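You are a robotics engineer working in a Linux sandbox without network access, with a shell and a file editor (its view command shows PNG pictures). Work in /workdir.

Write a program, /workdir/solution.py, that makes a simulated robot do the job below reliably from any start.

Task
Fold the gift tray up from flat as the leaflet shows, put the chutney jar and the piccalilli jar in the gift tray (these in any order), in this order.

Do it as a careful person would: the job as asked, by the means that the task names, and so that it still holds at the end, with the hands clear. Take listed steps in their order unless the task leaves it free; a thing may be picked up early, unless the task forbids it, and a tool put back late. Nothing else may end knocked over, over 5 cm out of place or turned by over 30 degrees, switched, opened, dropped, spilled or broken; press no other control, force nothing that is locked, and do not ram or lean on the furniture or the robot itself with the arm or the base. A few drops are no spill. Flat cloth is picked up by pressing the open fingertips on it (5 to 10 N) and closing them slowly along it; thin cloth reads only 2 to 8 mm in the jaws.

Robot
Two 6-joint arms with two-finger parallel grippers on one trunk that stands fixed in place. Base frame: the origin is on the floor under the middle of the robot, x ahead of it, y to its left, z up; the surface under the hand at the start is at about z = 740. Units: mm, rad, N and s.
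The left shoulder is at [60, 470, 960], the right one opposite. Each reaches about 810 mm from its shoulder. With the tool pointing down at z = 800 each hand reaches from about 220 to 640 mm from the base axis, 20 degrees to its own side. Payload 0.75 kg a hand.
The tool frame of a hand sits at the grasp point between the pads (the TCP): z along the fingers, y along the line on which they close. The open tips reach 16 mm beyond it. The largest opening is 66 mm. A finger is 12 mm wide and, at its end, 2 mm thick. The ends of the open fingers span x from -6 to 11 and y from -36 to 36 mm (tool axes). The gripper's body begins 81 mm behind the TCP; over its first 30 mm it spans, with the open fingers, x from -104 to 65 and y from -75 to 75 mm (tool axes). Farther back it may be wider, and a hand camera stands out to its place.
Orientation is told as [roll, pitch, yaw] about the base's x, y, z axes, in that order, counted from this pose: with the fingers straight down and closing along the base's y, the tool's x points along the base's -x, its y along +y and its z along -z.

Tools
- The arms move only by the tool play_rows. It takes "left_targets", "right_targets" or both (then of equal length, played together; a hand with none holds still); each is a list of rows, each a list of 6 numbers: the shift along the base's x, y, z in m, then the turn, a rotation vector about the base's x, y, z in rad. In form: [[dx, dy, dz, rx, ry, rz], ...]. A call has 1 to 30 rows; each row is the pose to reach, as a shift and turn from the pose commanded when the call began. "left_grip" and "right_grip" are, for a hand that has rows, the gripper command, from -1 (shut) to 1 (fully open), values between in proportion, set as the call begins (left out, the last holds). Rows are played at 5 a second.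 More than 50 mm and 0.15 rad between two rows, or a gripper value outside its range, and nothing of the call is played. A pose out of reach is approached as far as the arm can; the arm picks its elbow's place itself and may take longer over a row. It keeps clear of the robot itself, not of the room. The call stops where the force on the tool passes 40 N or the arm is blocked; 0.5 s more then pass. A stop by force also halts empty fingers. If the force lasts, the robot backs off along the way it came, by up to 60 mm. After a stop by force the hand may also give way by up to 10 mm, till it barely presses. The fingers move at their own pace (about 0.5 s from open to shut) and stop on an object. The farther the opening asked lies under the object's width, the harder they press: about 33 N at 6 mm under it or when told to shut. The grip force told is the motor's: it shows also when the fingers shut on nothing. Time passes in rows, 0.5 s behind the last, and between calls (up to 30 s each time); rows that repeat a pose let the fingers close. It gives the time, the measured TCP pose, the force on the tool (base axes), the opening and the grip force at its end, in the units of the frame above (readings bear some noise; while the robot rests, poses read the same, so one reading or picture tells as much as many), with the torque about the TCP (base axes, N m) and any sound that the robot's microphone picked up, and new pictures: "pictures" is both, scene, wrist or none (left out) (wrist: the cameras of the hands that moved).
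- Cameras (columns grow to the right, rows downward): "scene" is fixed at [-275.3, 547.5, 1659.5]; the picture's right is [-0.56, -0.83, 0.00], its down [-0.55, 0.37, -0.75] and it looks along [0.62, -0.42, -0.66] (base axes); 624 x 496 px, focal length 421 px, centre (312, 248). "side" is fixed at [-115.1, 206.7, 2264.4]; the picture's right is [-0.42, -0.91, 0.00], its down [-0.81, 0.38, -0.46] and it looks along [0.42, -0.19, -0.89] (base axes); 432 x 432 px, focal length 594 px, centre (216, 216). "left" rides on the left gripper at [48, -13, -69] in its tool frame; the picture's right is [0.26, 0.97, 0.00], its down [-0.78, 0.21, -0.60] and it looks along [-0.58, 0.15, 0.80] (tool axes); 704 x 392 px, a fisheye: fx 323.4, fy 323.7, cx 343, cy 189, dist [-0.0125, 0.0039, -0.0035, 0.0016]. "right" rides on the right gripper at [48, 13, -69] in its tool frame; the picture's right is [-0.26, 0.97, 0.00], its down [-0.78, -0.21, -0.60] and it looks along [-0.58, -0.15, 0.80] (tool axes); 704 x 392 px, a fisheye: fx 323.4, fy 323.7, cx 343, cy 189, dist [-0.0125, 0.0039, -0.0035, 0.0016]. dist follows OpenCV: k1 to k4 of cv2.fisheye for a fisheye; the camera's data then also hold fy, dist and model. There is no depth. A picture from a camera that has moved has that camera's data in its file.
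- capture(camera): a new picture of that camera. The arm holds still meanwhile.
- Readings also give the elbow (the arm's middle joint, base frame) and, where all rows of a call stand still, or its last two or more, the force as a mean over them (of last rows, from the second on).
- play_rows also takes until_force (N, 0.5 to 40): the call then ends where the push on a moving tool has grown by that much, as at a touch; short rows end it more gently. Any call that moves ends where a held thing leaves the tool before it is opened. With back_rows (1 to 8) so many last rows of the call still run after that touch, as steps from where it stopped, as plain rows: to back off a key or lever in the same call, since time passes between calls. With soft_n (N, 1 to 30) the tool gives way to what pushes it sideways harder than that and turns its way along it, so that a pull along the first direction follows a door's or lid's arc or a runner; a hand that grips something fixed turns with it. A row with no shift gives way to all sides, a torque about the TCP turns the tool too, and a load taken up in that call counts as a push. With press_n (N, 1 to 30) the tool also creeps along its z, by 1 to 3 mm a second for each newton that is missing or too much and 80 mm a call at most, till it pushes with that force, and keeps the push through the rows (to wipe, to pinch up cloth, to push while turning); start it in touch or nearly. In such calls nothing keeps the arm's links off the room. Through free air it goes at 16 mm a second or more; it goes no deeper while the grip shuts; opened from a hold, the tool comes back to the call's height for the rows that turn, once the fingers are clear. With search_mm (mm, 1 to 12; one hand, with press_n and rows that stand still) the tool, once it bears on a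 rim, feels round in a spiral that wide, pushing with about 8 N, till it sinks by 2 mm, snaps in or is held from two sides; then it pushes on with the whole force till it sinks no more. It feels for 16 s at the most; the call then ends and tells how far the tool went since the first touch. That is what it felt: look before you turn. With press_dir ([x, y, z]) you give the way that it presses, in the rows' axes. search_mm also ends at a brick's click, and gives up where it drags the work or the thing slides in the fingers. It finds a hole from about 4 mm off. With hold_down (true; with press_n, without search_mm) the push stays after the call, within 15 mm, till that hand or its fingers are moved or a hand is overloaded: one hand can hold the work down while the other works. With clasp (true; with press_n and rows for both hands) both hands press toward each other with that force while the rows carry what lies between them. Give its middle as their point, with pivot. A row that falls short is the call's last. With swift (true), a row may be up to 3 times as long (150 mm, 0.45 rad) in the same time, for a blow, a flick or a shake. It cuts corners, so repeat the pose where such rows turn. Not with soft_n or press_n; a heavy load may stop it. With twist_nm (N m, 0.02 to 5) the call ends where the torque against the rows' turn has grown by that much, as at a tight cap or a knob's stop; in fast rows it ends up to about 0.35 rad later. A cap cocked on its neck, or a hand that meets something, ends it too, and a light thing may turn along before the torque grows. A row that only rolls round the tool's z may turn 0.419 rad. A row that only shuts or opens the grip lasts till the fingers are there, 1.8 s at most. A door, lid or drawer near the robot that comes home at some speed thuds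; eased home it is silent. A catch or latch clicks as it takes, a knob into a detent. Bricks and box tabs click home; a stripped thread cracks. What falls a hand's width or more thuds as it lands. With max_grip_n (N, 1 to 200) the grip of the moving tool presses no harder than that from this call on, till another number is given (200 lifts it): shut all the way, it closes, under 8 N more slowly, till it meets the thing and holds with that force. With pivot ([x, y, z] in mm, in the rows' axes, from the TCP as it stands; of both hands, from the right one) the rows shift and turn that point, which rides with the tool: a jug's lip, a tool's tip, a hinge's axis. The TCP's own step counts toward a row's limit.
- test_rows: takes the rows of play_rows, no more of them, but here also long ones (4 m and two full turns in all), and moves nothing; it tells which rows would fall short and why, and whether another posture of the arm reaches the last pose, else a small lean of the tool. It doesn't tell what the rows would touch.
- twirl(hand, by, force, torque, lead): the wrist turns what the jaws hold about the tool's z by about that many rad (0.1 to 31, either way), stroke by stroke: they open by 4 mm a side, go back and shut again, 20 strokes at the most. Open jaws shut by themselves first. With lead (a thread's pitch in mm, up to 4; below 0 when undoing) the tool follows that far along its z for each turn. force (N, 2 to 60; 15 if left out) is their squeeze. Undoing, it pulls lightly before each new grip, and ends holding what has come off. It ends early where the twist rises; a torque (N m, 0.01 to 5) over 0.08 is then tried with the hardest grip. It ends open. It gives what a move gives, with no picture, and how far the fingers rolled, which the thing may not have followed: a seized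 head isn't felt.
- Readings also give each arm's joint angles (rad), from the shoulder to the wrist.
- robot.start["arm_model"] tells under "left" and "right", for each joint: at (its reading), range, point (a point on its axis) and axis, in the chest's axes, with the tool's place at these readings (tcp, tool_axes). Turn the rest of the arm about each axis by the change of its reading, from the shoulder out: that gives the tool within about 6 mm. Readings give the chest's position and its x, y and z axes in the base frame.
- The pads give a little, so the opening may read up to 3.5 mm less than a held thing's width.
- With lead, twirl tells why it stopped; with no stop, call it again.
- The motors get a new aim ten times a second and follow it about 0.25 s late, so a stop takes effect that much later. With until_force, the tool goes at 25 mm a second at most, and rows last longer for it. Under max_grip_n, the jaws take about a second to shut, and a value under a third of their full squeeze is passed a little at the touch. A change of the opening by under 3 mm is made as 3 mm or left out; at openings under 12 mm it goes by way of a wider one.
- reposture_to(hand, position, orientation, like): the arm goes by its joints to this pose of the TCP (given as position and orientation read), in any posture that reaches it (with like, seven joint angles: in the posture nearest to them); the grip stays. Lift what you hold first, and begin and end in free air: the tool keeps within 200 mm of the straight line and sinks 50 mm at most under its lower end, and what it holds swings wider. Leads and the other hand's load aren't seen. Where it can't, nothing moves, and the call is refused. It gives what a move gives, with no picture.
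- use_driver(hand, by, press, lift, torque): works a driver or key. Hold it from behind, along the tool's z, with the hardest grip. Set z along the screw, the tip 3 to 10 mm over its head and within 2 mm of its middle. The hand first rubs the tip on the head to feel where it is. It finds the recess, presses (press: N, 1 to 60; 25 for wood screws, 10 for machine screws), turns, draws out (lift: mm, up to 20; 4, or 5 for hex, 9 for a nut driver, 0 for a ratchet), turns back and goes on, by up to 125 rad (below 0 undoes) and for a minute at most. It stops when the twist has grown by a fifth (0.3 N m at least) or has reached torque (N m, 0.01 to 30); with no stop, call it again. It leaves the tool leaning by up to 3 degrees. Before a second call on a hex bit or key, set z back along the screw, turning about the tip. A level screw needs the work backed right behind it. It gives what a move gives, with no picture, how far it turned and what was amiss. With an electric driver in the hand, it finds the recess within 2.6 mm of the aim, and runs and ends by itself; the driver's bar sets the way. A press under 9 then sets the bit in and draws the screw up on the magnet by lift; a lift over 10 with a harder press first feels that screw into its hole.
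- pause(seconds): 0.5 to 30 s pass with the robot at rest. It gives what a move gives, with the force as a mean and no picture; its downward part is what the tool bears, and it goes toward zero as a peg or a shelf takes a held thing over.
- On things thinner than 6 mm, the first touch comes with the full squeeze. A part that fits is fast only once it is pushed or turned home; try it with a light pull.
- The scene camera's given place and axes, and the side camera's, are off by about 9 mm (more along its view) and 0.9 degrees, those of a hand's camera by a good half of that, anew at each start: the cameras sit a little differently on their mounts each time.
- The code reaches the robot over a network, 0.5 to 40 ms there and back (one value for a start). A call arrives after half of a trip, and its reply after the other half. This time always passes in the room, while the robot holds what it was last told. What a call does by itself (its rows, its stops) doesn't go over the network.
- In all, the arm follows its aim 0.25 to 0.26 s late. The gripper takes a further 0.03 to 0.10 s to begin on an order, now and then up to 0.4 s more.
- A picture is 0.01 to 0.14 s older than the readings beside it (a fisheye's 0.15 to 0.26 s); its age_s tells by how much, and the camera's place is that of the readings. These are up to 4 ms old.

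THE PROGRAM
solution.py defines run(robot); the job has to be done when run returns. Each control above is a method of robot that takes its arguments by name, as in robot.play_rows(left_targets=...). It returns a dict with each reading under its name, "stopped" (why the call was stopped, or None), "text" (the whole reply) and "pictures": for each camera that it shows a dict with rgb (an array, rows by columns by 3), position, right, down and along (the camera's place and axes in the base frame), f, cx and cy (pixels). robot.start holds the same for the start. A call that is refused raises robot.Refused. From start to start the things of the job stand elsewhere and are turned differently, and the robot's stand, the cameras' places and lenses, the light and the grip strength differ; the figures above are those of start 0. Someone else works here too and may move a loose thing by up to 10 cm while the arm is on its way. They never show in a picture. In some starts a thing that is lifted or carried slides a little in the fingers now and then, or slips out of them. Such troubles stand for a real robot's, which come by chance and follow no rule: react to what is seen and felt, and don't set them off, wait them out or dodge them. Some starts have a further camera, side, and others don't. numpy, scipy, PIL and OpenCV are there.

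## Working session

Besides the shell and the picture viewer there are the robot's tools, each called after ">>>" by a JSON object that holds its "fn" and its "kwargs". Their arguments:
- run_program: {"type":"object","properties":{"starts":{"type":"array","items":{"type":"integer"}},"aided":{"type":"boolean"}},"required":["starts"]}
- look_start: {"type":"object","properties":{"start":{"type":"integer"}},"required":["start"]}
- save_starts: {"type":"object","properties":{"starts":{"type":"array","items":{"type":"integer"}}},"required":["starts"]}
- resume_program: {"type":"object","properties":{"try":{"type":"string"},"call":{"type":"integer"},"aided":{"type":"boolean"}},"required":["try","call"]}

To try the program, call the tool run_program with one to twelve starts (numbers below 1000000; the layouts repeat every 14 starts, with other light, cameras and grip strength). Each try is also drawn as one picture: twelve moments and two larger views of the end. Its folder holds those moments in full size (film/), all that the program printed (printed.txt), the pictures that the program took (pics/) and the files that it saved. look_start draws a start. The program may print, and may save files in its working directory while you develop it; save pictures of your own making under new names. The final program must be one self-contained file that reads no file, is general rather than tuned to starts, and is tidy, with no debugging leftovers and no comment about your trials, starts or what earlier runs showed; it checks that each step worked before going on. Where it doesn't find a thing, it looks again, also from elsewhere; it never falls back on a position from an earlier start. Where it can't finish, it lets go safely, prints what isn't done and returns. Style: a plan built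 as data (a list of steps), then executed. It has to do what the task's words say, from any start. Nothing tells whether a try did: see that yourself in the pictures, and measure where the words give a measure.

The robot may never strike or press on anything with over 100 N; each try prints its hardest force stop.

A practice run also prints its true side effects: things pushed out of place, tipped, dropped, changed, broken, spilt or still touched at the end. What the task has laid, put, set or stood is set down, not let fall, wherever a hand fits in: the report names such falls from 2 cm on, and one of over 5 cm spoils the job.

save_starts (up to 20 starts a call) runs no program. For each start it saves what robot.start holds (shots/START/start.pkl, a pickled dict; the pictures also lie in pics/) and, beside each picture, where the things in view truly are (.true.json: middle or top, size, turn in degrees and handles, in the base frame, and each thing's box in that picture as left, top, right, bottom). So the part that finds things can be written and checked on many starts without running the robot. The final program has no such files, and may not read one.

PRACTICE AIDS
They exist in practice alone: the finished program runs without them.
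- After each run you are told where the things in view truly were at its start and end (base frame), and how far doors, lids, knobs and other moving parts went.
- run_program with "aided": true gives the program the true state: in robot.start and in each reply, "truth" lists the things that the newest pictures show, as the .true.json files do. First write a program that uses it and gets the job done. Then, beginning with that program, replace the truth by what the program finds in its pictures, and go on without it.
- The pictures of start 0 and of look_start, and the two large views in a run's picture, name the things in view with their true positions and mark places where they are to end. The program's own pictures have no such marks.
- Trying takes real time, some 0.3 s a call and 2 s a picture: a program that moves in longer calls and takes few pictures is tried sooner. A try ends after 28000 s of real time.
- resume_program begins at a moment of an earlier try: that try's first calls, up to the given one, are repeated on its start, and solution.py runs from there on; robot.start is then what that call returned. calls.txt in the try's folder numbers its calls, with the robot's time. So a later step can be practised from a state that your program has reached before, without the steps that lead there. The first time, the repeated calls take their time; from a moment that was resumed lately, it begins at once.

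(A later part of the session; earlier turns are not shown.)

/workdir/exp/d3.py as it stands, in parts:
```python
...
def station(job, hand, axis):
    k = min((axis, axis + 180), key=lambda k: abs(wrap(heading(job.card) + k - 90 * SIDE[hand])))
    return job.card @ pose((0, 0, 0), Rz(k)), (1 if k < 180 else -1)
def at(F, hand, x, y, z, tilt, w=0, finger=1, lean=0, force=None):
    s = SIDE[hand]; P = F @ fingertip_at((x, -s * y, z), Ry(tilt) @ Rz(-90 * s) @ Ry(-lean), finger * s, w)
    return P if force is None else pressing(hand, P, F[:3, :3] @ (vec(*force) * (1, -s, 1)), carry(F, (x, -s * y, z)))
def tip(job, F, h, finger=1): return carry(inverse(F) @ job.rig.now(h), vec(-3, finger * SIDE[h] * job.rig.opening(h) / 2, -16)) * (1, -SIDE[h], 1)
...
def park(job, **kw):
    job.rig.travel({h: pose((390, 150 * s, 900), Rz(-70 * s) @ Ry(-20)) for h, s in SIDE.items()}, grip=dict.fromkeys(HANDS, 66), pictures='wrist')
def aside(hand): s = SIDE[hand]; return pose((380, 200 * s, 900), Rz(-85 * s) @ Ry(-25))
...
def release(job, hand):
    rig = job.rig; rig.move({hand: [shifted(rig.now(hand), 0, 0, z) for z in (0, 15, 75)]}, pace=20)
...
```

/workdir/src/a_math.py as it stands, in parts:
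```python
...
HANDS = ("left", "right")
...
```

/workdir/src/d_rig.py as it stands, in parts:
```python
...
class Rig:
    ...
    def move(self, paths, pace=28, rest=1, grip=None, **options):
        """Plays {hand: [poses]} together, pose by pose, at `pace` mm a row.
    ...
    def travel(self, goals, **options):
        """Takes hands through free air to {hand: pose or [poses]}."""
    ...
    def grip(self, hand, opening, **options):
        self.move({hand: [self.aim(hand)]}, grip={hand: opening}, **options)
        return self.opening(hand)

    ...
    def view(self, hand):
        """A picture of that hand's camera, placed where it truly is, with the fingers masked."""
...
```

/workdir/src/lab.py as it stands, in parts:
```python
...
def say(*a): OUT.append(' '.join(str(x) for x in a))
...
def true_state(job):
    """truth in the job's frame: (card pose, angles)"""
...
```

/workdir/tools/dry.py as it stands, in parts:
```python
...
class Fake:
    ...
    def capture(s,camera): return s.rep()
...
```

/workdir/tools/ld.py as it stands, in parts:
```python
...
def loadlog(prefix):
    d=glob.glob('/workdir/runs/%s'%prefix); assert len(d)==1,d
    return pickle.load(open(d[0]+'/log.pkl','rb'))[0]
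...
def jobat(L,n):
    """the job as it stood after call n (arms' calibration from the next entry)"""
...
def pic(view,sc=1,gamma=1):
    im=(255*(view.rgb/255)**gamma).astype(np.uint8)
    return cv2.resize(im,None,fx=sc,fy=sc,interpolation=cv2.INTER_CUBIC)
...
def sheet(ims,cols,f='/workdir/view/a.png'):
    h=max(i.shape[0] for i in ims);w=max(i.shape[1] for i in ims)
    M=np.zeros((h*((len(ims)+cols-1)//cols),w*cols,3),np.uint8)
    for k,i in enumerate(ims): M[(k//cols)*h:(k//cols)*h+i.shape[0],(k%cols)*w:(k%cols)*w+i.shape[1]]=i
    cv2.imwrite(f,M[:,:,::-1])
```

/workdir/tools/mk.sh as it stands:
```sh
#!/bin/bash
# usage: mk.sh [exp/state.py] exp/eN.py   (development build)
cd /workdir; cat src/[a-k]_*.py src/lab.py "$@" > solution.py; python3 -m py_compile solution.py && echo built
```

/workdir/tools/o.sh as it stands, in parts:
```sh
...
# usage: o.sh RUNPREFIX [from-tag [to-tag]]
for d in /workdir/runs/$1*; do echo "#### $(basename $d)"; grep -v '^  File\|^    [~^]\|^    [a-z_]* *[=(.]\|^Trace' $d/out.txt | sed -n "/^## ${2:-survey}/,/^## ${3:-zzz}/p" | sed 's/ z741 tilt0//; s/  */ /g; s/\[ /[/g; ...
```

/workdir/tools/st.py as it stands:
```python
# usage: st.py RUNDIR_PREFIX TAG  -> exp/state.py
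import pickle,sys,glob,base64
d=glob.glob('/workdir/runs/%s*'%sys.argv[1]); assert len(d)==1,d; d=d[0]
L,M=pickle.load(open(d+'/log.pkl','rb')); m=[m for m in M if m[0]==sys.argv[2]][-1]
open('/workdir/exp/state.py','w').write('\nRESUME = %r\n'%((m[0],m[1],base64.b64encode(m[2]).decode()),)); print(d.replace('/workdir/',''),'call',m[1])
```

```bash
cd /workdir; cat runs/030_start9/out.txt | sed 's/z741 tilt0 //' | grep -v "push\b.* out\|fit\|low\|lifted.*out\|holder\|ear . out\|nudge . out" | cut -c1-190
```

```text
   T 132  [386.7  -2. ] 90 e--=-8 e-+=-8 e+-=-8 e++=-8 F-=15 F+=14 W-=86 W+=87
   T 135 propped [386.7  -2. ] 90 e--=-8 e-+=-8 e+-=-8 e++=-8 F-=15 F+=14 W-=78 W+=87
   T 137 swept [386.7  -1. ] 90 e--=157 e-+=-8 e+-=-8 e++=-8 F-=15 F+=14 W-=78 W+=87
   T 141 ear free [385.7   1. ] 90 e--=95 e-+=-8 e+-=-8 e++=-8 F-=15 F+=14 W-=78 W+=87
   T 144 propped [385.7   2. ] 90 e--=95 e-+=-8 e+-=-8 e++=-8 F-=15 F+=14 W-=78 W+=85
   T 146 swept [385.7   2. ] 90 e--=95 e-+=150 e+-=-8 e++=-8 F-=15 F+=14 W-=78 W+=78
   T 150 ear free [384.7   4. ] 90 e--=95 e-+=88 e+-=-8 e++=-8 F-=15 F+=14 W-=78 W+=78
   T 153  [384.7   4. ] 90 e--=95 e-+=88 e+-=-8 e++=-8 F-=15 F+=14 W-=78 W+=78
   T 156 propped [384.7   4. ] 90 e--=95 e-+=88 e+-=-8 e++=-8 F-=15 F+=14 W-=78 W+=78
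   T 158 swept [384.7   4. ] 90 e--=95 e-+=88 e+-=154 e++=-8 F-=15 F+=14 W-=78 W+=78
   T 162 ear free [384.7   3. ] 90 e--=94 e-+=87 e+-=92 e++=-8 F-=15 F+=14 W-=78 W+=78
   T 165 propped [384.7   3. ] 90 e--=94 e-+=87 e+-=92 e++=-8 F-=15 F+=14 W-=78 W+=78
   T 167 swept [384.7   2. ] 90 e--=94 e-+=87 e+-=92 e++=159 F-=15 F+=14 W-=78 W+=78
   T 171 ear free [382.7  -0. ] 90 e--=94 e-+=87 e+-=92 e++=93 F-=15 F+=14 W-=78 W+=78
   T 176 held [382.7  -0. ] 90 e--=94 e-+=87 e+-=92 e++=93 F-=15 F+=14 W-=78 W+=78
   T 180 nudged [382.7  -1. ] 90 e--=94 e-+=87 e+-=92 e++=93 F-=15 F+=14 W-=92 W+=78
   T 184 nudged [382.7  -1. ] 90 e--=94 e-+=87 e+-=92 e++=93 F-=15 F+=14 W-=88 W+=92
   T 187 squared [380.7  -4. ] 90 e--=94 e-+=87 e+-=92 e++=93 F-=15 F+=14 W-=88 W+=88
## squared call 187 t=331
   T 191 held [380.7  -3. ] 90 e--=94 e-+=87 e+-=92 e++=93 F-=15 F+=14 W-=88 W+=88
   T 195 lifted [379.7  -3. ] 90 e--=94 e-+=87 e+-=92 e++=93 E-=59 F-=31 F+=14 T-=9 W-=87 W+=88
   T 197 back [379.7  -3. ] 90 e--=94 e-+=87 e+-=92 e++=93 E-=26 F-=17 F+=14 W-=87 W+=88
   T 200 push [379.7  -2. ] 90 e--=94 e-+=90 e+-=92 e++=93 E-=90 F-=48 F+=14 T-=24 W-=87 W+=88
   201 close r out [96.5 28.  42.8] in [59.3 28.1 57.4] w 39.9 g 0 F [ 5. -5.  3.] 
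   T 202 w 40 [379.7  -2. ] 90 e--=94 e-+=90 e+-=92 e++=93 E-=90 F-=55 F+=14 T-=35 W-=87 W+=88
   203 close r out [89.  28.2 44.3] in [58.3 28.5 52.5] w 31.8 g 0 F [ 5. -5.  3.] 
   T 204 w 32 [379.7  -2. ] 90 e--=94 e-+=90 e+-=92 e++=93 E-=90 F-=58 F+=14 T-=43 W-=87 W+=88
   205 close r out [90.  27.9 38.1] in [57.9 27.9 39.4] w 32.2 g 0 F [ 6. -6.  2.] 
   T 206 w 31 [379.7  -2. ] 90 e--=94 e-+=90 e+-=92 e++=93 E-=90 F-=57 F+=14 T-=69 W-=87 W+=88
   207 close r out [88.5 26.1 27.9] in [59.5 26.  27.8] w 29.0 g 0 F [ 7. -6.  2.] 
   T 208 w 30 [379.7  -2. ] 90 e--=89 e-+=89 e+-=92 e++=93 E-=88 F-=58 F+=14 T-=85 W-=88 W+=88
   209 close r out [88.6 27.  21.7] in [66.2 26.9 21.6] w 22.4 g 0 F [-3.  2.  2.] 
   T 210 w 22 [379.7  -2. ] 90 e--=89 e-+=89 e+-=92 e++=93 E-=89 F-=61 F+=14 T-=97 W-=87 W+=87
   211 close r out [85.8 26.3 21.7] in [71.1 26.2 21.6] w 14.7 g 11 F [-1. -0. -0.] 
   T 212 w 14 [379.7  -2. ] 90 e--=89 e-+=89 e+-=92 e++=93 E-=89 F-=70 F+=14 T-=95 W-=87 W+=87
   213 pinch r out [85.7 26.2 21.8] in [72.1 26.1 21.7] w 13.6 g 12 F [-9.  6.  0.] 
   T 214 pinched [379.7  -2. ] 90 e--=89 e-+=89 e+-=92 e++=93 E-=89 F-=75 F+=14 T-=91 W-=87 W+=87
## pinch right call 214 t=358
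   215 hard r out [84.5 26.6 22.8] in [79.3 26.5 22.8] w 5.2 g 29 F [-3.  2. -1.] 
   T 216 pinched [379.7  -2. ] 90 e--=90 e-+=90 e+-=92 e++=93 E-=90 F-=108 F+=14 T-=72 W-=87 W+=87
   T 218 opened [379.7  -2. ] 90 e--=89 e-+=89 e+-=92 e++=93 E-=89 F-=95 F+=14 T-=72 W-=87 W+=87
   T 223 rolled [378.7  -0. ] 90 e--=89 e-+=88 e+-=92 e++=93 E-=50 F-=57 F+=14 T-=51 W-=87 W+=87
## rolled right call 223 t=372
   T 227 held [378.7  -0. ] 90 e--=89 e-+=88 e+-=92 e++=93 E-=42 F-=62 F+=14 T-=55 W-=87 W+=87
   T 231 lifted [378.7  -1. ] 90 e--=89 e-+=88 e+-=92 e++=93 E-=42 E+=63 F-=62 F+=26 T-=55 T+=8 W-=87 W+=87
   T 233 back [378.7  -1. ] 90 e--=89 e-+=88 e+-=92 e++=93 E-=42 E+=28 F-=62 F+=16 T-=55 W-=87 W+=87
   T 236 push [378.7  -1. ] 90 e--=89 e-+=88 e+-=92 e++=93 E-=42 E+=91 F-=62 F+=40 T-=55 T+=38 W-=87 W+=87
   237 close l out [96.3 27.3 42.6] in [59.4 27.8 57.6] w 39.9 g 0 F [5. 4. 3.] 
   T 238 w 40 [378.7  -1. ] 90 e--=89 e-+=88 e+-=92 e++=93 E-=42 E+=91 F-=62 F+=41 T-=55 T+=48 W-=87 W+=87
   239 close l out [89.1 27.1 43.7] in [58.4 27.4 52. ] w 31.8 g 0 F [5. 6. 3.] 
   T 240 w 32 [378.7  -1. ] 90 e--=89 e-+=88 e+-=92 e++=93 E-=42 E+=90 F-=62 F+=42 T-=55 T+=58 W-=87 W+=87
   241 close l out [89.4 26.7 37.7] in [57.6 27.  39.2] w 31.8 g 0 F [5. 5. 2.] 
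   T 242 w 31 [378.7  -1. ] 90 e--=89 e-+=88 e+-=92 e++=93 E-=42 E+=90 F-=62 F+=40 T-=55 T+=82 W-=87 W+=87
   243 close l out [88.5 26.8 26.6] in [59.5 26.9 26.4] w 29.0 g 0 F [5. 5. 2.] 
   T 244 w 30 [378.7  -1. ] 90 e--=89 e-+=88 e+-=92 e++=92 E-=42 E+=90 F-=62 F+=38 T-=55 T+=101 W-=87 W+=87
   245 close l out [90.5 26.6 16.6] in [68.1 26.7 16.6] w 22.4 g 1 F [-2. -2.  2.] 
   T 246 w 22 [378.7  -2. ] 90 e--=89 e-+=87 e+-=91 e++=91 E-=42 E+=90 F-=62 F+=58 T-=55 T+=103 W-=87 W+=87
  !! stop 247 stopped in row 2 (left hand): the held thing left the tool; the commanded pose is now the measured one
   248 close l out [88.4 26.  18.6] in [74.1 26.  18.4] w 14.3 g 1 F [-4. -4. -3.] 
   T 249 w 14 [378.7  -1. ] 90 e--=89 e-+=87 e+-=90 e++=90 E-=42 E+=89 F-=62 F+=89 T-=55 T+=80 W-=87 W+=87
   250 pinch l out [86.5 28.3 19.2] in [80.9 28.2 19.1] w 5.6 g 15 F [-2. -2. -0.] 
   T 251 pinched [379.7  -2. ] 89 e--=89 e-+=87 e+-=90 e++=90 E-=42 E+=90 F-=62 F+=107 T-=55 T+=73 W-=87 W+=87
## pinch left call 251 t=401
   252 hard l out [86.2 28.3 19.4] in [81.  28.2 19.3] w 5.2 g 30 F [-1. -0.  0.] 
   T 253 pinched [379.7  -2. ] 89 e--=89 e-+=87 e+-=90 e++=90 E-=42 E+=90 F-=62 F+=107 T-=55 T+=73 W-=87 W+=87
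   T 255 opened [379.7  -1. ] 90 e--=89 e-+=87 e+-=89 e++=89 E-=41 E+=89 F-=62 F+=92 T-=55 T+=74 W-=87 W+=87
   T 260 rolled [379.7  -2. ] 90 e--=89 e-+=87 e+-=89 e++=89 E-=41 E+=51 F-=58 F+=58 T-=52 T+=54 W-=87 W+=87
## rolled left call 260 t=414
```

```bash
cd /workdir
cat > exp/e17.py <<'E'
def fine(job, tag):
    job.rig.robot.capture(camera='scene'); P, A = true_state(job); r = job.rig.reply
    say(job.rig.robot.n, tag, [A[k, 1] for k in ('end', 'top', 'flap')], 'w', r['left_gripper_width'], 'g', r['left_grasp_force'], [l for l in r['text'].split('\n') if 'sound' in l or 'click' in l or 'hear' in l])
def experiment(job):
    rig, hand = job.rig, 'left'; F, e = station(job, hand, 0)
    for n in (8, 5, 3, 2, 1):
        rig.grip(hand, 0, max_grip_n=n, rest=7); fine(job, 'n %d' % n)
    rig.grip(hand, 14, max_grip_n=200, rest=3); fine(job, 'open')
    for n in (3, 5, 7):
        rig.grip(hand, 0, max_grip_n=n, rest=10); fine(job, 'n %d' % n)
    rig.grip(hand, 14, max_grip_n=200, rest=3); fine(job, 'open')
    rig.grip(hand, 6, rest=8); fine(job, 'w6')
    rig.grip(hand, 20, rest=3); fine(job, 'open')
E
python3 tools/st.py 030_start9 'pinch left'; tools/mk.sh exp/state.py exp/d3.py exp/e17.py; grep -c . runs/030_start9/calls.txt
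```

```text
runs/030_start9 call 251
built
260
```

>>> {"fn": "resume_program", "kwargs": {"try": "030_start9", "call": 251, "aided": true}}

```text
start 9: the program ran to its end; ended at 429 s after 24 calls; force stops 0; side effects: gifttray is still touched; picture: runs/031_start9/film.png
truly, at the start (base frame, mm): gift tray middle [444.0, -152.0, 741.0], turned 81.0 degrees; chutney jar middle [536.0, 233.0, 762.0], turned 99.0 degrees; gift tray inside top [440.0, -152.0, 742.0], turned 81.0 degrees; piccalilli jar middle [327.0, -512.0, 762.0], turned -21.0 degrees; gift tray left inner wall middle [419.0, -319.0, 741.0], turned to -0.0 degrees (shut 90.0, open 0.0); gift tray left wall top middle [423.0, -291.0, 741.0], turned to -0.0 degrees (shut 90.0, open 0.0); gift tray left outer wall middle [427.0, -263.0, 741.0], turned to 0.0 degrees (shut 90.0, open 0.0); gift tray left back ear middle [348.0, -247.0, 741.0], turned to 0.0 degrees (shut 90.0, open 0.0); gift tray left front ear middle [507.0, -271.0, 741.0], turned to -0.0 degrees (shut 90.0, open 0.0); gift tray back wall middle [363.0, -140.0, 741.0], turned to -0.0 degrees (shut 90.0, open 0.0); gift tray front wall middle [526.0, -165.0, 741.0], turned to -0.0 degrees (shut 90.0, open 0.0); gift tray right outer wall middle [462.0, -42.0, 741.0], turned to 0.0 degrees (shut 90.0, open 0.0); gift tray right back ear middle [381.0, -34.0, 741.0], turned to -0.0 degrees (shut 90.0, open 0.0)
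truly, at the end (base frame, mm): gift tray middle [381.0, -1.0, 741.0], turned 90.0 degrees; chutney jar middle [536.0, 233.0, 762.0], turned 99.0 degrees; gift tray inside top [377.0, -1.0, 742.0], turned 90.0 degrees; piccalilli jar middle [327.0, -512.0, 762.0], turned -21.0 degrees; gift tray right front ear middle [414.0, 83.0, 767.0], turned to 89.5 degrees (shut 90.0, open 0.0); gift tray right inner wall middle [381.0, 80.0, 769.0], turned to 105.5 degrees (shut 90.0, open 0.0); gift tray right outer wall middle [381.0, 85.0, 767.0], turned to 89.6 degrees (shut 90.0, open 0.0); gift tray right wall top middle [381.0, 83.0, 794.0], turned to 73.2 degrees (shut 90.0, open 0.0); gift tray back wall middle [324.0, -1.0, 767.0], turned to 87.1 degrees (shut 90.0, open 0.0); gift tray left back ear middle [349.0, -86.0, 767.0], turned to 87.0 degrees (shut 90.0, open 0.0); gift tray right back ear middle [348.0, 83.0, 767.0], turned to 89.5 degrees (shut 90.0, open 0.0); gift tray left outer wall middle [382.0, -107.0, 758.0], turned to 39.8 degrees (shut 90.0, open 0.0); gift tray left front ear middle [414.0, -85.0, 767.0], turned to 88.9 degrees (shut 90.0, open 0.0); gift tray left inner wall middle [382.0, -105.0, 792.0], turned to 57.4 degrees (shut 90.0, open 0.0); gift tray front wall middle [439.0, -1.0, 767.0], turned to 87.1 degrees (shut 90.0, open 0.0); gift tray left wall top middle [382.0, -127.0, 777.0], turned to 51.4 degrees (shut 90.0, open 0.0)
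truly, parts that move: gift tray left inner wall turns from 90 (shut) to 0 (open) degrees: -0 at the start, -0 to 107.9 on the way, 57.4 at the end; gift tray left wall top turns from 90 (shut) to 0 (open) degrees: -0 at the start, -0 to 96.6 on the way, 51.4 at the end; gift tray left outer wall turns from 90 (shut) to 0 (open) degrees: 0 at the start, 0 to 90.5 on the way, 39.8 at the end; gift tray left back ear turns from 90 (shut) to 0 (open) degrees: 0 at the start, -7.8 to 149.9 on the way, 87 at the end; gift tray left front ear turns from 90 (shut) to 0 (open) degrees: -0 at the start, -8.1 to 158.7 on the way, 88.9 at the end; gift tray back wall turns from 90 (shut) to 0 (open) degrees: -0 at the start, -0 to 91.8 on the way, 87.1 at the end; gift tray front wall turns from 90 (shut) to 0 (open) degrees: -0 at the start, -0 to 91.8 on the way, 87.1 at the end; gift tray right outer wall turns from 90 (shut) to 0 (open) degrees: 0 at the start, 0 to 90.6 on the way, 89.6 at the end
```

```bash
cd /workdir; cat runs/031_start9/out.txt
```

```text
253 n 8 [89.8, 73.1, 107.2] w 5.9 g 9.4 []
255 n 5 [89.7, 73.1, 107.2] w 5.9 g 6.0 []
257 n 3 [89.7, 73.1, 107.1] w 6.3 g 3.0 []
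259 n 2 [89.7, 73.1, 107.1] w 6.3 g 3.2 []
261 n 1 [89.7, 73.1, 107.1] w 6.3 g 2.9 []
263 open [89.1, 77.0, 93.3] w 12.6 g 0.8 []
265 n 3 [89.8, 72.9, 107.3] w 6.3 g 3.7 []
267 n 5 [89.8, 72.9, 107.3] w 6.3 g 3.7 []
269 n 7 [89.8, 72.9, 107.3] w 5.9 g 5.7 []
271 open [88.9, 73.4, 94.0] w 14.3 g 0.8 []
273 w6 [89.7, 73.9, 106.4] w 5.9 g 4.6 []
275 open [89.6, 73.2, 105.5] w 19.9 g 0.1 []
```

```bash
cd /workdir; python3 - <<'E'
import pickle
L,M=pickle.load(open('runs/031_start9/log.pkl','rb'))
for e in L[-4:]:
    if e['name']!='capture': print(e['n'],{k:v for k,v in e['kw'].items() if 'targets' not in k},'\n',e['r']['text'][:1500], list(e['r'].keys()))
print([t for t in L[-1]['r']['truth'] if 'right inner' in t['name'] or 'right wall top' in t['name']])
import re
for run in ('030','031'):
    L,M=pickle.load(open('runs/%s_start9/log.pkl'%run,'rb'))
    keys=set()
    for e in L:
        for l in e['r'].get('text','').split('\n'): keys.add(re.sub(r'[-\d.]+','#',l)[:70])
    print(keys)
E
```

```text
272 {'left_grip': -0.8181818181818181} 
 time: 426.8
left_position: [414.4, 85.2, 775.6]
left_orientation: [0.016, 0.003, 0.052]
left_contact_force: [4.9, -6.5, -1.7]
left_mean force: [4.63, -5.44, -1.39]
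left_ft_torque: [0.15, 0.08, 0.01]
left_gripper_width: 5.9
left_grasp_force: 4.6
left_joint angles: [0.829, 0.834, 0.0, 1.23, -0.007, 1.093, 0.885]
left_elbow: [236.9, 277.1, 1117.9]
right_position: [354.2, -35.7, 759.4]
right_orientation: [0.347, -0.023, 0.04]
right_contact_force: [0.5, 0.0, 1.0]
right_mean force: [0.37, 0.41, 0.55]
right_ft_torque: [-0.01, -0.01, 0.0]
right_gripper_width: 0.0
right_grasp_force: 19.9
right_joint angles: [0.895, 0.724, 0.0, 1.567, 0.375, 0.602, 0.565]
right_elbow: [212.0, -279.8, 1145.0]
left joints allow a turn about the tool's z of: [3.84, -2.094]
chest position: [0.0, -0.0, 960.0]
chest axes: [[1.0, 0.0, 0.0], [0.0, 1.0, 0.0], [0.0, 0.0, 1.0]] ['stopped', 'text', 'time', 'left_position', 'left_orientation', 'left_contact_force', 'left_mean force', 'left_ft_torque', 'left_gripper_width', 'left_grasp_force', 'left_joint angles', 'left_elbow', 'right_position', 'right_orientation', 'right_contact_force', 'right_mean force', 'right_ft_torque', 'right_gripper_width', 'right_grasp_force', 'right_joint angles', 'right_elbow', "left joints allow a turn about the tool's z of", 'chest position', 'chest axes', 'truth', 'pictures']
274 {'left_grip': -0.3939393939393939} 
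 time: 428.6
left_position: [414.0, 85.4, 775.9]
left_orientation: [0.019, 0.007, 0.052]
left_contact_force: [-1.7, 2.2, -1.4]
left_mean force: [-1.12, 1.25, -1.36]
left_ft_torque: [-0.15, -0.16, -0.03]
left_gripper_width: 19.9
left_grasp_force: 0.1
left_joint angles: [0.829, 0.834, 0.0, 1.23, -0.007, 1.096, 0.885]
left_elbow: [236.9, 277.1, 1117.9]
right_position: [354.1, -35.7, 759.4]
right_orientation: [0.347, -0.023, 0.04]
right_contact_force: [0.9, 0.3, 0.9]
right_mean force: [0.47, 0.28, 0.54]
right_ft_torque: [-0.02, 0.02, 0.04]
right_gripper_width: 0.0
right_grasp_force: 19.9
right_joint angles: [0.895, 0.724, 0.0, 1.567, 0.375, 0.602, 0.565]
right_elbow: [212.0, -279.8, 1145.0]
left joints allow a turn about the tool's z of: [3.84, -2.094]
chest position: [0.0, -0.0, 960.0]
chest axes: [[1.0, 0.0, 0.0], [0.0, 1.0, 0.0], [0.0, 0.0, 1.0]] ['stopped', 'text', 'time', 'left_position', 'left_orientation', 'left_contact_force', 'left_mean force', 'left_ft_torque', 'left_gripper_width', 'left_grasp_force', 'left_joint angles', 'left_elbow', 'right_position', 'right_orientation', 'right_contact_force', 'right_mean force', 'right_ft_torque', 'right_gripper_width', 'right_grasp_force', 'right_joint angles', 'right_elbow', "left joints allow a turn about the tool's z of", 'chest position', 'chest axes', 'truth', 'pictures']
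[{'name': 'gift tray right inner wall', 'centre': [381.0, 80.0, 769.0], 'handles': [[381.0, 79.0, 751.0]], 'moves': 'turns', 'axis': [1.0, 0.0, 0.0], 'pivot': [381.0, 81.0, 794.0], 'now': 105.5, 'shut_open': [90.0, 0.0]}, {'name': 'gift tray right wall top', 'centre': [381.0, 83.0, 794.0], 'moves': 'turns', 'axis': [1.0, 0.0, 0.0], 'pivot': [381.0, 85.0, 793.0], 'now': 73.2, 'shut_open': [90.0, 0.0]}]
{'right_elbow: [#, #, #]', 'left_elbow: [#, #, #]', "left joints allow a turn about the tool's z of: [#, #]", 'left_ft_torque: [#, #, #]', 'time: #', 'right_orientation: [#, #, #]', 'taken', 'right_mean force: [#, #, #]', 'right_contact_force: [#, #, #]', 'right_grasp_force: #', 'left_position: [#, #, #]', 'left_gripper_width: #', 'left_grasp_force: #', 'left_joint angles: [#, #, #, #, #, #, #]', 'right_position: [#, #, #]', 'right_gripper_width: #', 'right_joint angles: [#, #, #, #, #, #, #]', 'chest position: [#, #, #]', 'left_orientation: [#, #, #]', 'left_mean force: [#, #, #]', "right joints allow a turn about the tool's z of: [#, #]", 'chest axes: [[#, #, #], [#, #, #], [#, #, #]]', 'stopped in row # (left hand): the held thing left the tool; the comman', 'right_ft_torque: [#, #, #]', 'left_contact_force: [#, #, #]'}
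{'right_elbow: [#, #, #]', 'left_elbow: [#, #, #]', "left joints allow a turn about the tool's z of: [#, #]", 'left_ft_torque: [#, #, #]', 'time: #', 'right_orientation: [#, #, #]', 'taken', 'right_mean force: [#, #, #]', 'right_contact_force: [#, #, #]', 'right_grasp_force: #', 'left_position: [#, #, #]', 'left_gripper_width: #', 'left_grasp_force: #', 'left_joint angles: [#, #, #, #, #, #, #]', 'right_position: [#, #, #]', 'right_gripper_width: #', 'right_joint angles: [#, #, #, #, #, #, #]', 'chest position: [#, #, #]', 'left_orientation: [#, #, #]', 'left_mean force: [#, #, #]', 'chest axes: [[#, #, #], [#, #, #], [#, #, #]]', 'right_ft_torque: [#, #, #]', 'left_contact_force: [#, #, #]'}
```

```bash
cd /workdir
python3 - <<'E'
s=open('/workdir/exp/e17.py').read()
s=s.replace("[l for l in r['text'].split('\\n') if 'sound' in l or 'click' in l or 'hear' in l]","np.round(r['left_contact_force']), tip(job, station(job, 'left', 0)[0], 'left', 0), [l for l in r['text'].split('\\n') if not l.startswith(('left', 'right', 'chest', 'time'))]")
s=s[:s.index("    for n in (8, 5")]+'''    L = lambda z, x=83.7: at(F, hand, x, 28, z, 0, 0)
    for n in (5, 9, 14):
        rig.grip(hand, 0, max_grip_n=n, rest=4); fine(job, 'n %d' % n)
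        rig.move({hand: [L(7)]}, pace=4, rest=2); fine(job, 'down')
        rig.grip(hand, 12, max_grip_n=200, rest=2); fine(job, 'open')
        rig.move({hand: [L(22)]}, rest=1)
    rig.grip(hand, 0, max_grip_n=9, rest=4); rig.grip(hand, 6, max_grip_n=200, rest=6); rig.grip(hand, 20, rest=3); fine(job, 'open')
    rig.move({hand: [L(70)]}); fine(job, 'up'); release(job, 'right'); rig.travel({'right': aside('right')})
    P = lambda z, n=0: at(F, hand, 83, 0, z, 20, 0, force=(0, 0, -n))
    rig.travel({hand: P(65)}, grip={hand: 0})
    for n in (5, 10, 15, 20, 25):
        rig.move({hand: [P(56, n)]}, pace=5, rest=2); fine(job, 'top %d' % n)
    rig.move({hand: [P(90)]}); fine(job, 'free'); park(job)
'''
open('/workdir/exp/e17.py','w').write(s)
E
tools/mk.sh exp/state.py exp/d3.py exp/e17.py
```

```text
built
```

>>> {"fn": "resume_program", "kwargs": {"try": "030_start9", "call": 251, "aided": true}}

```text
start 9: the program ran to its end; ended at 443 s after 43 calls; force stops 0; side effects: none; picture: runs/032_start9/film.png
truly, at the start (base frame, mm): gift tray middle [444.0, -152.0, 741.0], turned 81.0 degrees; chutney jar middle [536.0, 233.0, 762.0], turned 99.0 degrees; gift tray inside top [440.0, -152.0, 742.0], turned 81.0 degrees; piccalilli jar middle [327.0, -512.0, 762.0], turned -21.0 degrees; gift tray left inner wall middle [419.0, -319.0, 741.0], turned to -0.0 degrees (shut 90.0, open 0.0); gift tray left wall top middle [423.0, -291.0, 741.0], turned to -0.0 degrees (shut 90.0, open 0.0); gift tray left outer wall middle [427.0, -263.0, 741.0], turned to 0.0 degrees (shut 90.0, open 0.0); gift tray left back ear middle [348.0, -247.0, 741.0], turned to 0.0 degrees (shut 90.0, open 0.0); gift tray left front ear middle [507.0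, -271.0, 741.0], turned to -0.0 degrees (shut 90.0, open 0.0); gift tray back wall middle [363.0, -140.0, 741.0], turned to -0.0 degrees (shut 90.0, open 0.0); gift tray front wall middle [526.0, -165.0, 741.0], turned to -0.0 degrees (shut 90.0, open 0.0); gift tray right outer wall middle [462.0, -42.0, 741.0], turned to 0.0 degrees (shut 90.0, open 0.0); gift tray right back ear middle [381.0, -34.0, 741.0], turned to -0.0 degrees (shut 90.0, open 0.0)
truly, at the end (base frame, mm): gift tray middle [385.0, -5.0, 741.0], turned 89.0 degrees; chutney jar middle [536.0, 233.0, 762.0], turned 99.0 degrees; gift tray inside top [381.0, -5.0, 742.0], turned 89.0 degrees; piccalilli jar middle [327.0, -512.0, 762.0], turned -21.0 degrees; gift tray left inner wall middle [383.0, -106.0, 794.0], turned to 57.2 degrees (shut 90.0, open 0.0); gift tray left wall top middle [383.0, -128.0, 779.0], turned to 51.2 degrees (shut 90.0, open 0.0); gift tray right wall top middle [386.0, 79.0, 793.0], turned to 88.2 degrees (shut 90.0, open 0.0); gift tray left outer wall middle [383.0, -110.0, 759.0], turned to 43.4 degrees (shut 90.0, open 0.0); gift tray left front ear middle [416.0, -89.0, 767.0], turned to 88.9 degrees (shut 90.0, open 0.0); gift tray left back ear middle [351.0, -89.0, 767.0], turned to 87.2 degrees (shut 90.0, open 0.0); gift tray right outer wall middle [386.0, 81.0, 767.0], turned to 89.5 degrees (shut 90.0, open 0.0); gift tray right inner wall middle [386.0, 76.0, 768.0], turned to 92.2 degrees (shut 90.0, open 0.0); gift tray right front ear middle [419.0, 78.0, 767.0], turned to 89.5 degrees (shut 90.0, open 0.0); gift tray front wall middle [442.0, -6.0, 767.0], turned to 87.3 degrees (shut 90.0, open 0.0); gift tray back wall middle [328.0, -4.0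, 767.0], turned to 87.3 degrees (shut 90.0, open 0.0); leaflet middle [820.0, -116.0, 873.0], turned -82.0 degrees
truly, parts that move: gift tray left inner wall turns from 90 (shut) to 0 (open) degrees: -0 at the start, -0 to 62.1 on the way, 57.2 at the end; gift tray left wall top turns from 90 (shut) to 0 (open) degrees: -0 at the start, -0 to 55.2 on the way, 51.2 at the end; gift tray left outer wall turns from 90 (shut) to 0 (open) degrees: 0 at the start, 0 to 43.4 on the way, 43.4 at the end; gift tray left back ear turns from 90 (shut) to 0 (open) degrees: 0 at the start, 0 to 87.4 on the way, 87.2 at the end; gift tray left front ear turns from 90 (shut) to 0 (open) degrees: -0 at the start, -0 to 88.9 on the way, 88.9 at the end; gift tray back wall turns from 90 (shut) to 0 (open) degrees: -0 at the start, -0 to 87.3 on the way, 87.3 at the end; gift tray front wall turns from 90 (shut) to 0 (open) degrees: -0 at the start, -0 to 87.3 on the way, 87.3 at the end; gift tray right outer wall turns from 90 (shut) to 0 (open) degrees: 0 at the start, 0 to 90.4 on the way, 89.5 at the end
```

```bash
cd /workdir; cat runs/032_start9/out.txt
```

```text
253 n 5 [89.8, 73.2, 107.1] w 5.9 g 6.9 [ 0. -1.  0.] [84.  30.9 19.5] []
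255 down [90.3, 88.5, 92.1] w 6.3 g 4.5 [0. 2. 9.] [82.5 32.5 14.1] ['heard: click, click']
257 open [89.5, 88.3, 92.0] w 12.2 g 0.2 [-1.  1.  2.] [81.1 27.1  8.4] []
260 n 9 [89.9, 88.7, 91.9] w 5.9 g 9.1 [-2.  1. -0.] [82.2 26.  21. ] []
262 down [90.2, 88.7, 91.8] w 5.9 g 9.6 [-1.  1. 13.] [79.6 29.7 16.4] []
264 open [89.5, 88.6, 91.8] w 11.9 g 0.0 [0. 1. 2.] [81.7 28.   9.6] []
267 n 14 [89.5, 88.6, 91.9] w 5.6 g 15.3 [ 3. -3.  0.] [81.5 25.5 19.9] []
269 down [90.4, 88.6, 91.9] w 5.9 g 15.5 [-3.  2. 15.] [78.3 28.9 18.5] []
271 open [89.5, 88.5, 91.9] w 11.9 g 0.1 [ 2. -2.  2.] [80.2 27.5  9.6] []
276 open [89.5, 88.2, 92.2] w 19.6 g 0.1 [ 1. -2. -2.] [79.5 26.8 22.7] []
278 up [89.5, 88.2, 92.2] w 19.6 g 0.1 [ 0. -1. -3.] [77.6 27.5 68.7] []
283 top 5 [89.5, 88.2, 92.2] w 0.0 g 22.9 [ 0. -1.  2.] [89.2 -2.3 52.1] []
285 top 10 [89.5, 88.2, 92.2] w 0.0 g 22.8 [ 0. -1.  2.] [95.3 -4.8 44.9] []
287 top 15 [89.5, 88.2, 92.2] w 0.0 g 22.4 [-0.  0.  2.] [101.2  -6.6  38.7] []
289 top 20 [89.5, 88.2, 92.2] w 0.0 g 22.6 [ 1. -0.  2.] [107.7  -8.9  31.7] []
291 top 25 [89.5, 88.2, 92.2] w 0.0 g 22.2 [-1.  1.  2.] [114.1 -11.5  24.5] []
293 free [89.5, 88.2, 92.2] w 0.0 g 22.8 [-0. -0. -4.] [82.4  1.  91.8] []
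```

```bash
cd /workdir
cat > /tmp/v.py <<'E'
exec(open('/workdir/tools/ld.py').read())
L=loadlog('030_start9')
ims=[]
for e in L:
    p=[c for c in e['r']['pictures'] if c in HANDS]
    if p: print(e['n'],p)
for n,h in ((131,'right'),(190,'right'),(196,'right'),(222,'right'),(222,'left'),(175,'left')):
    j=jobat(L,n); ims.append(pic(j.rig.view(h)))
sheet(ims,2)
E
python3 /tmp/v.py
```

```text
131 ['right', 'left']
152 ['right', 'left']
175 ['right']
177 ['left']
190 ['left']
192 ['right']
196 ['right']
222 ['right', 'left']
226 ['right']
228 ['left']
232 ['left']
259 ['right', 'left']Traceback (most recent call last):
  File "/tmp/v.py", line 8, in <module>
    j=jobat(L,n); ims.append(pic(j.rig.view(h)))
                                 ~~~~~~~~~~^^^
  File "<string>", line 148, in view
AttributeError: 'FakeRobot' object has no attribute 'capture'
```

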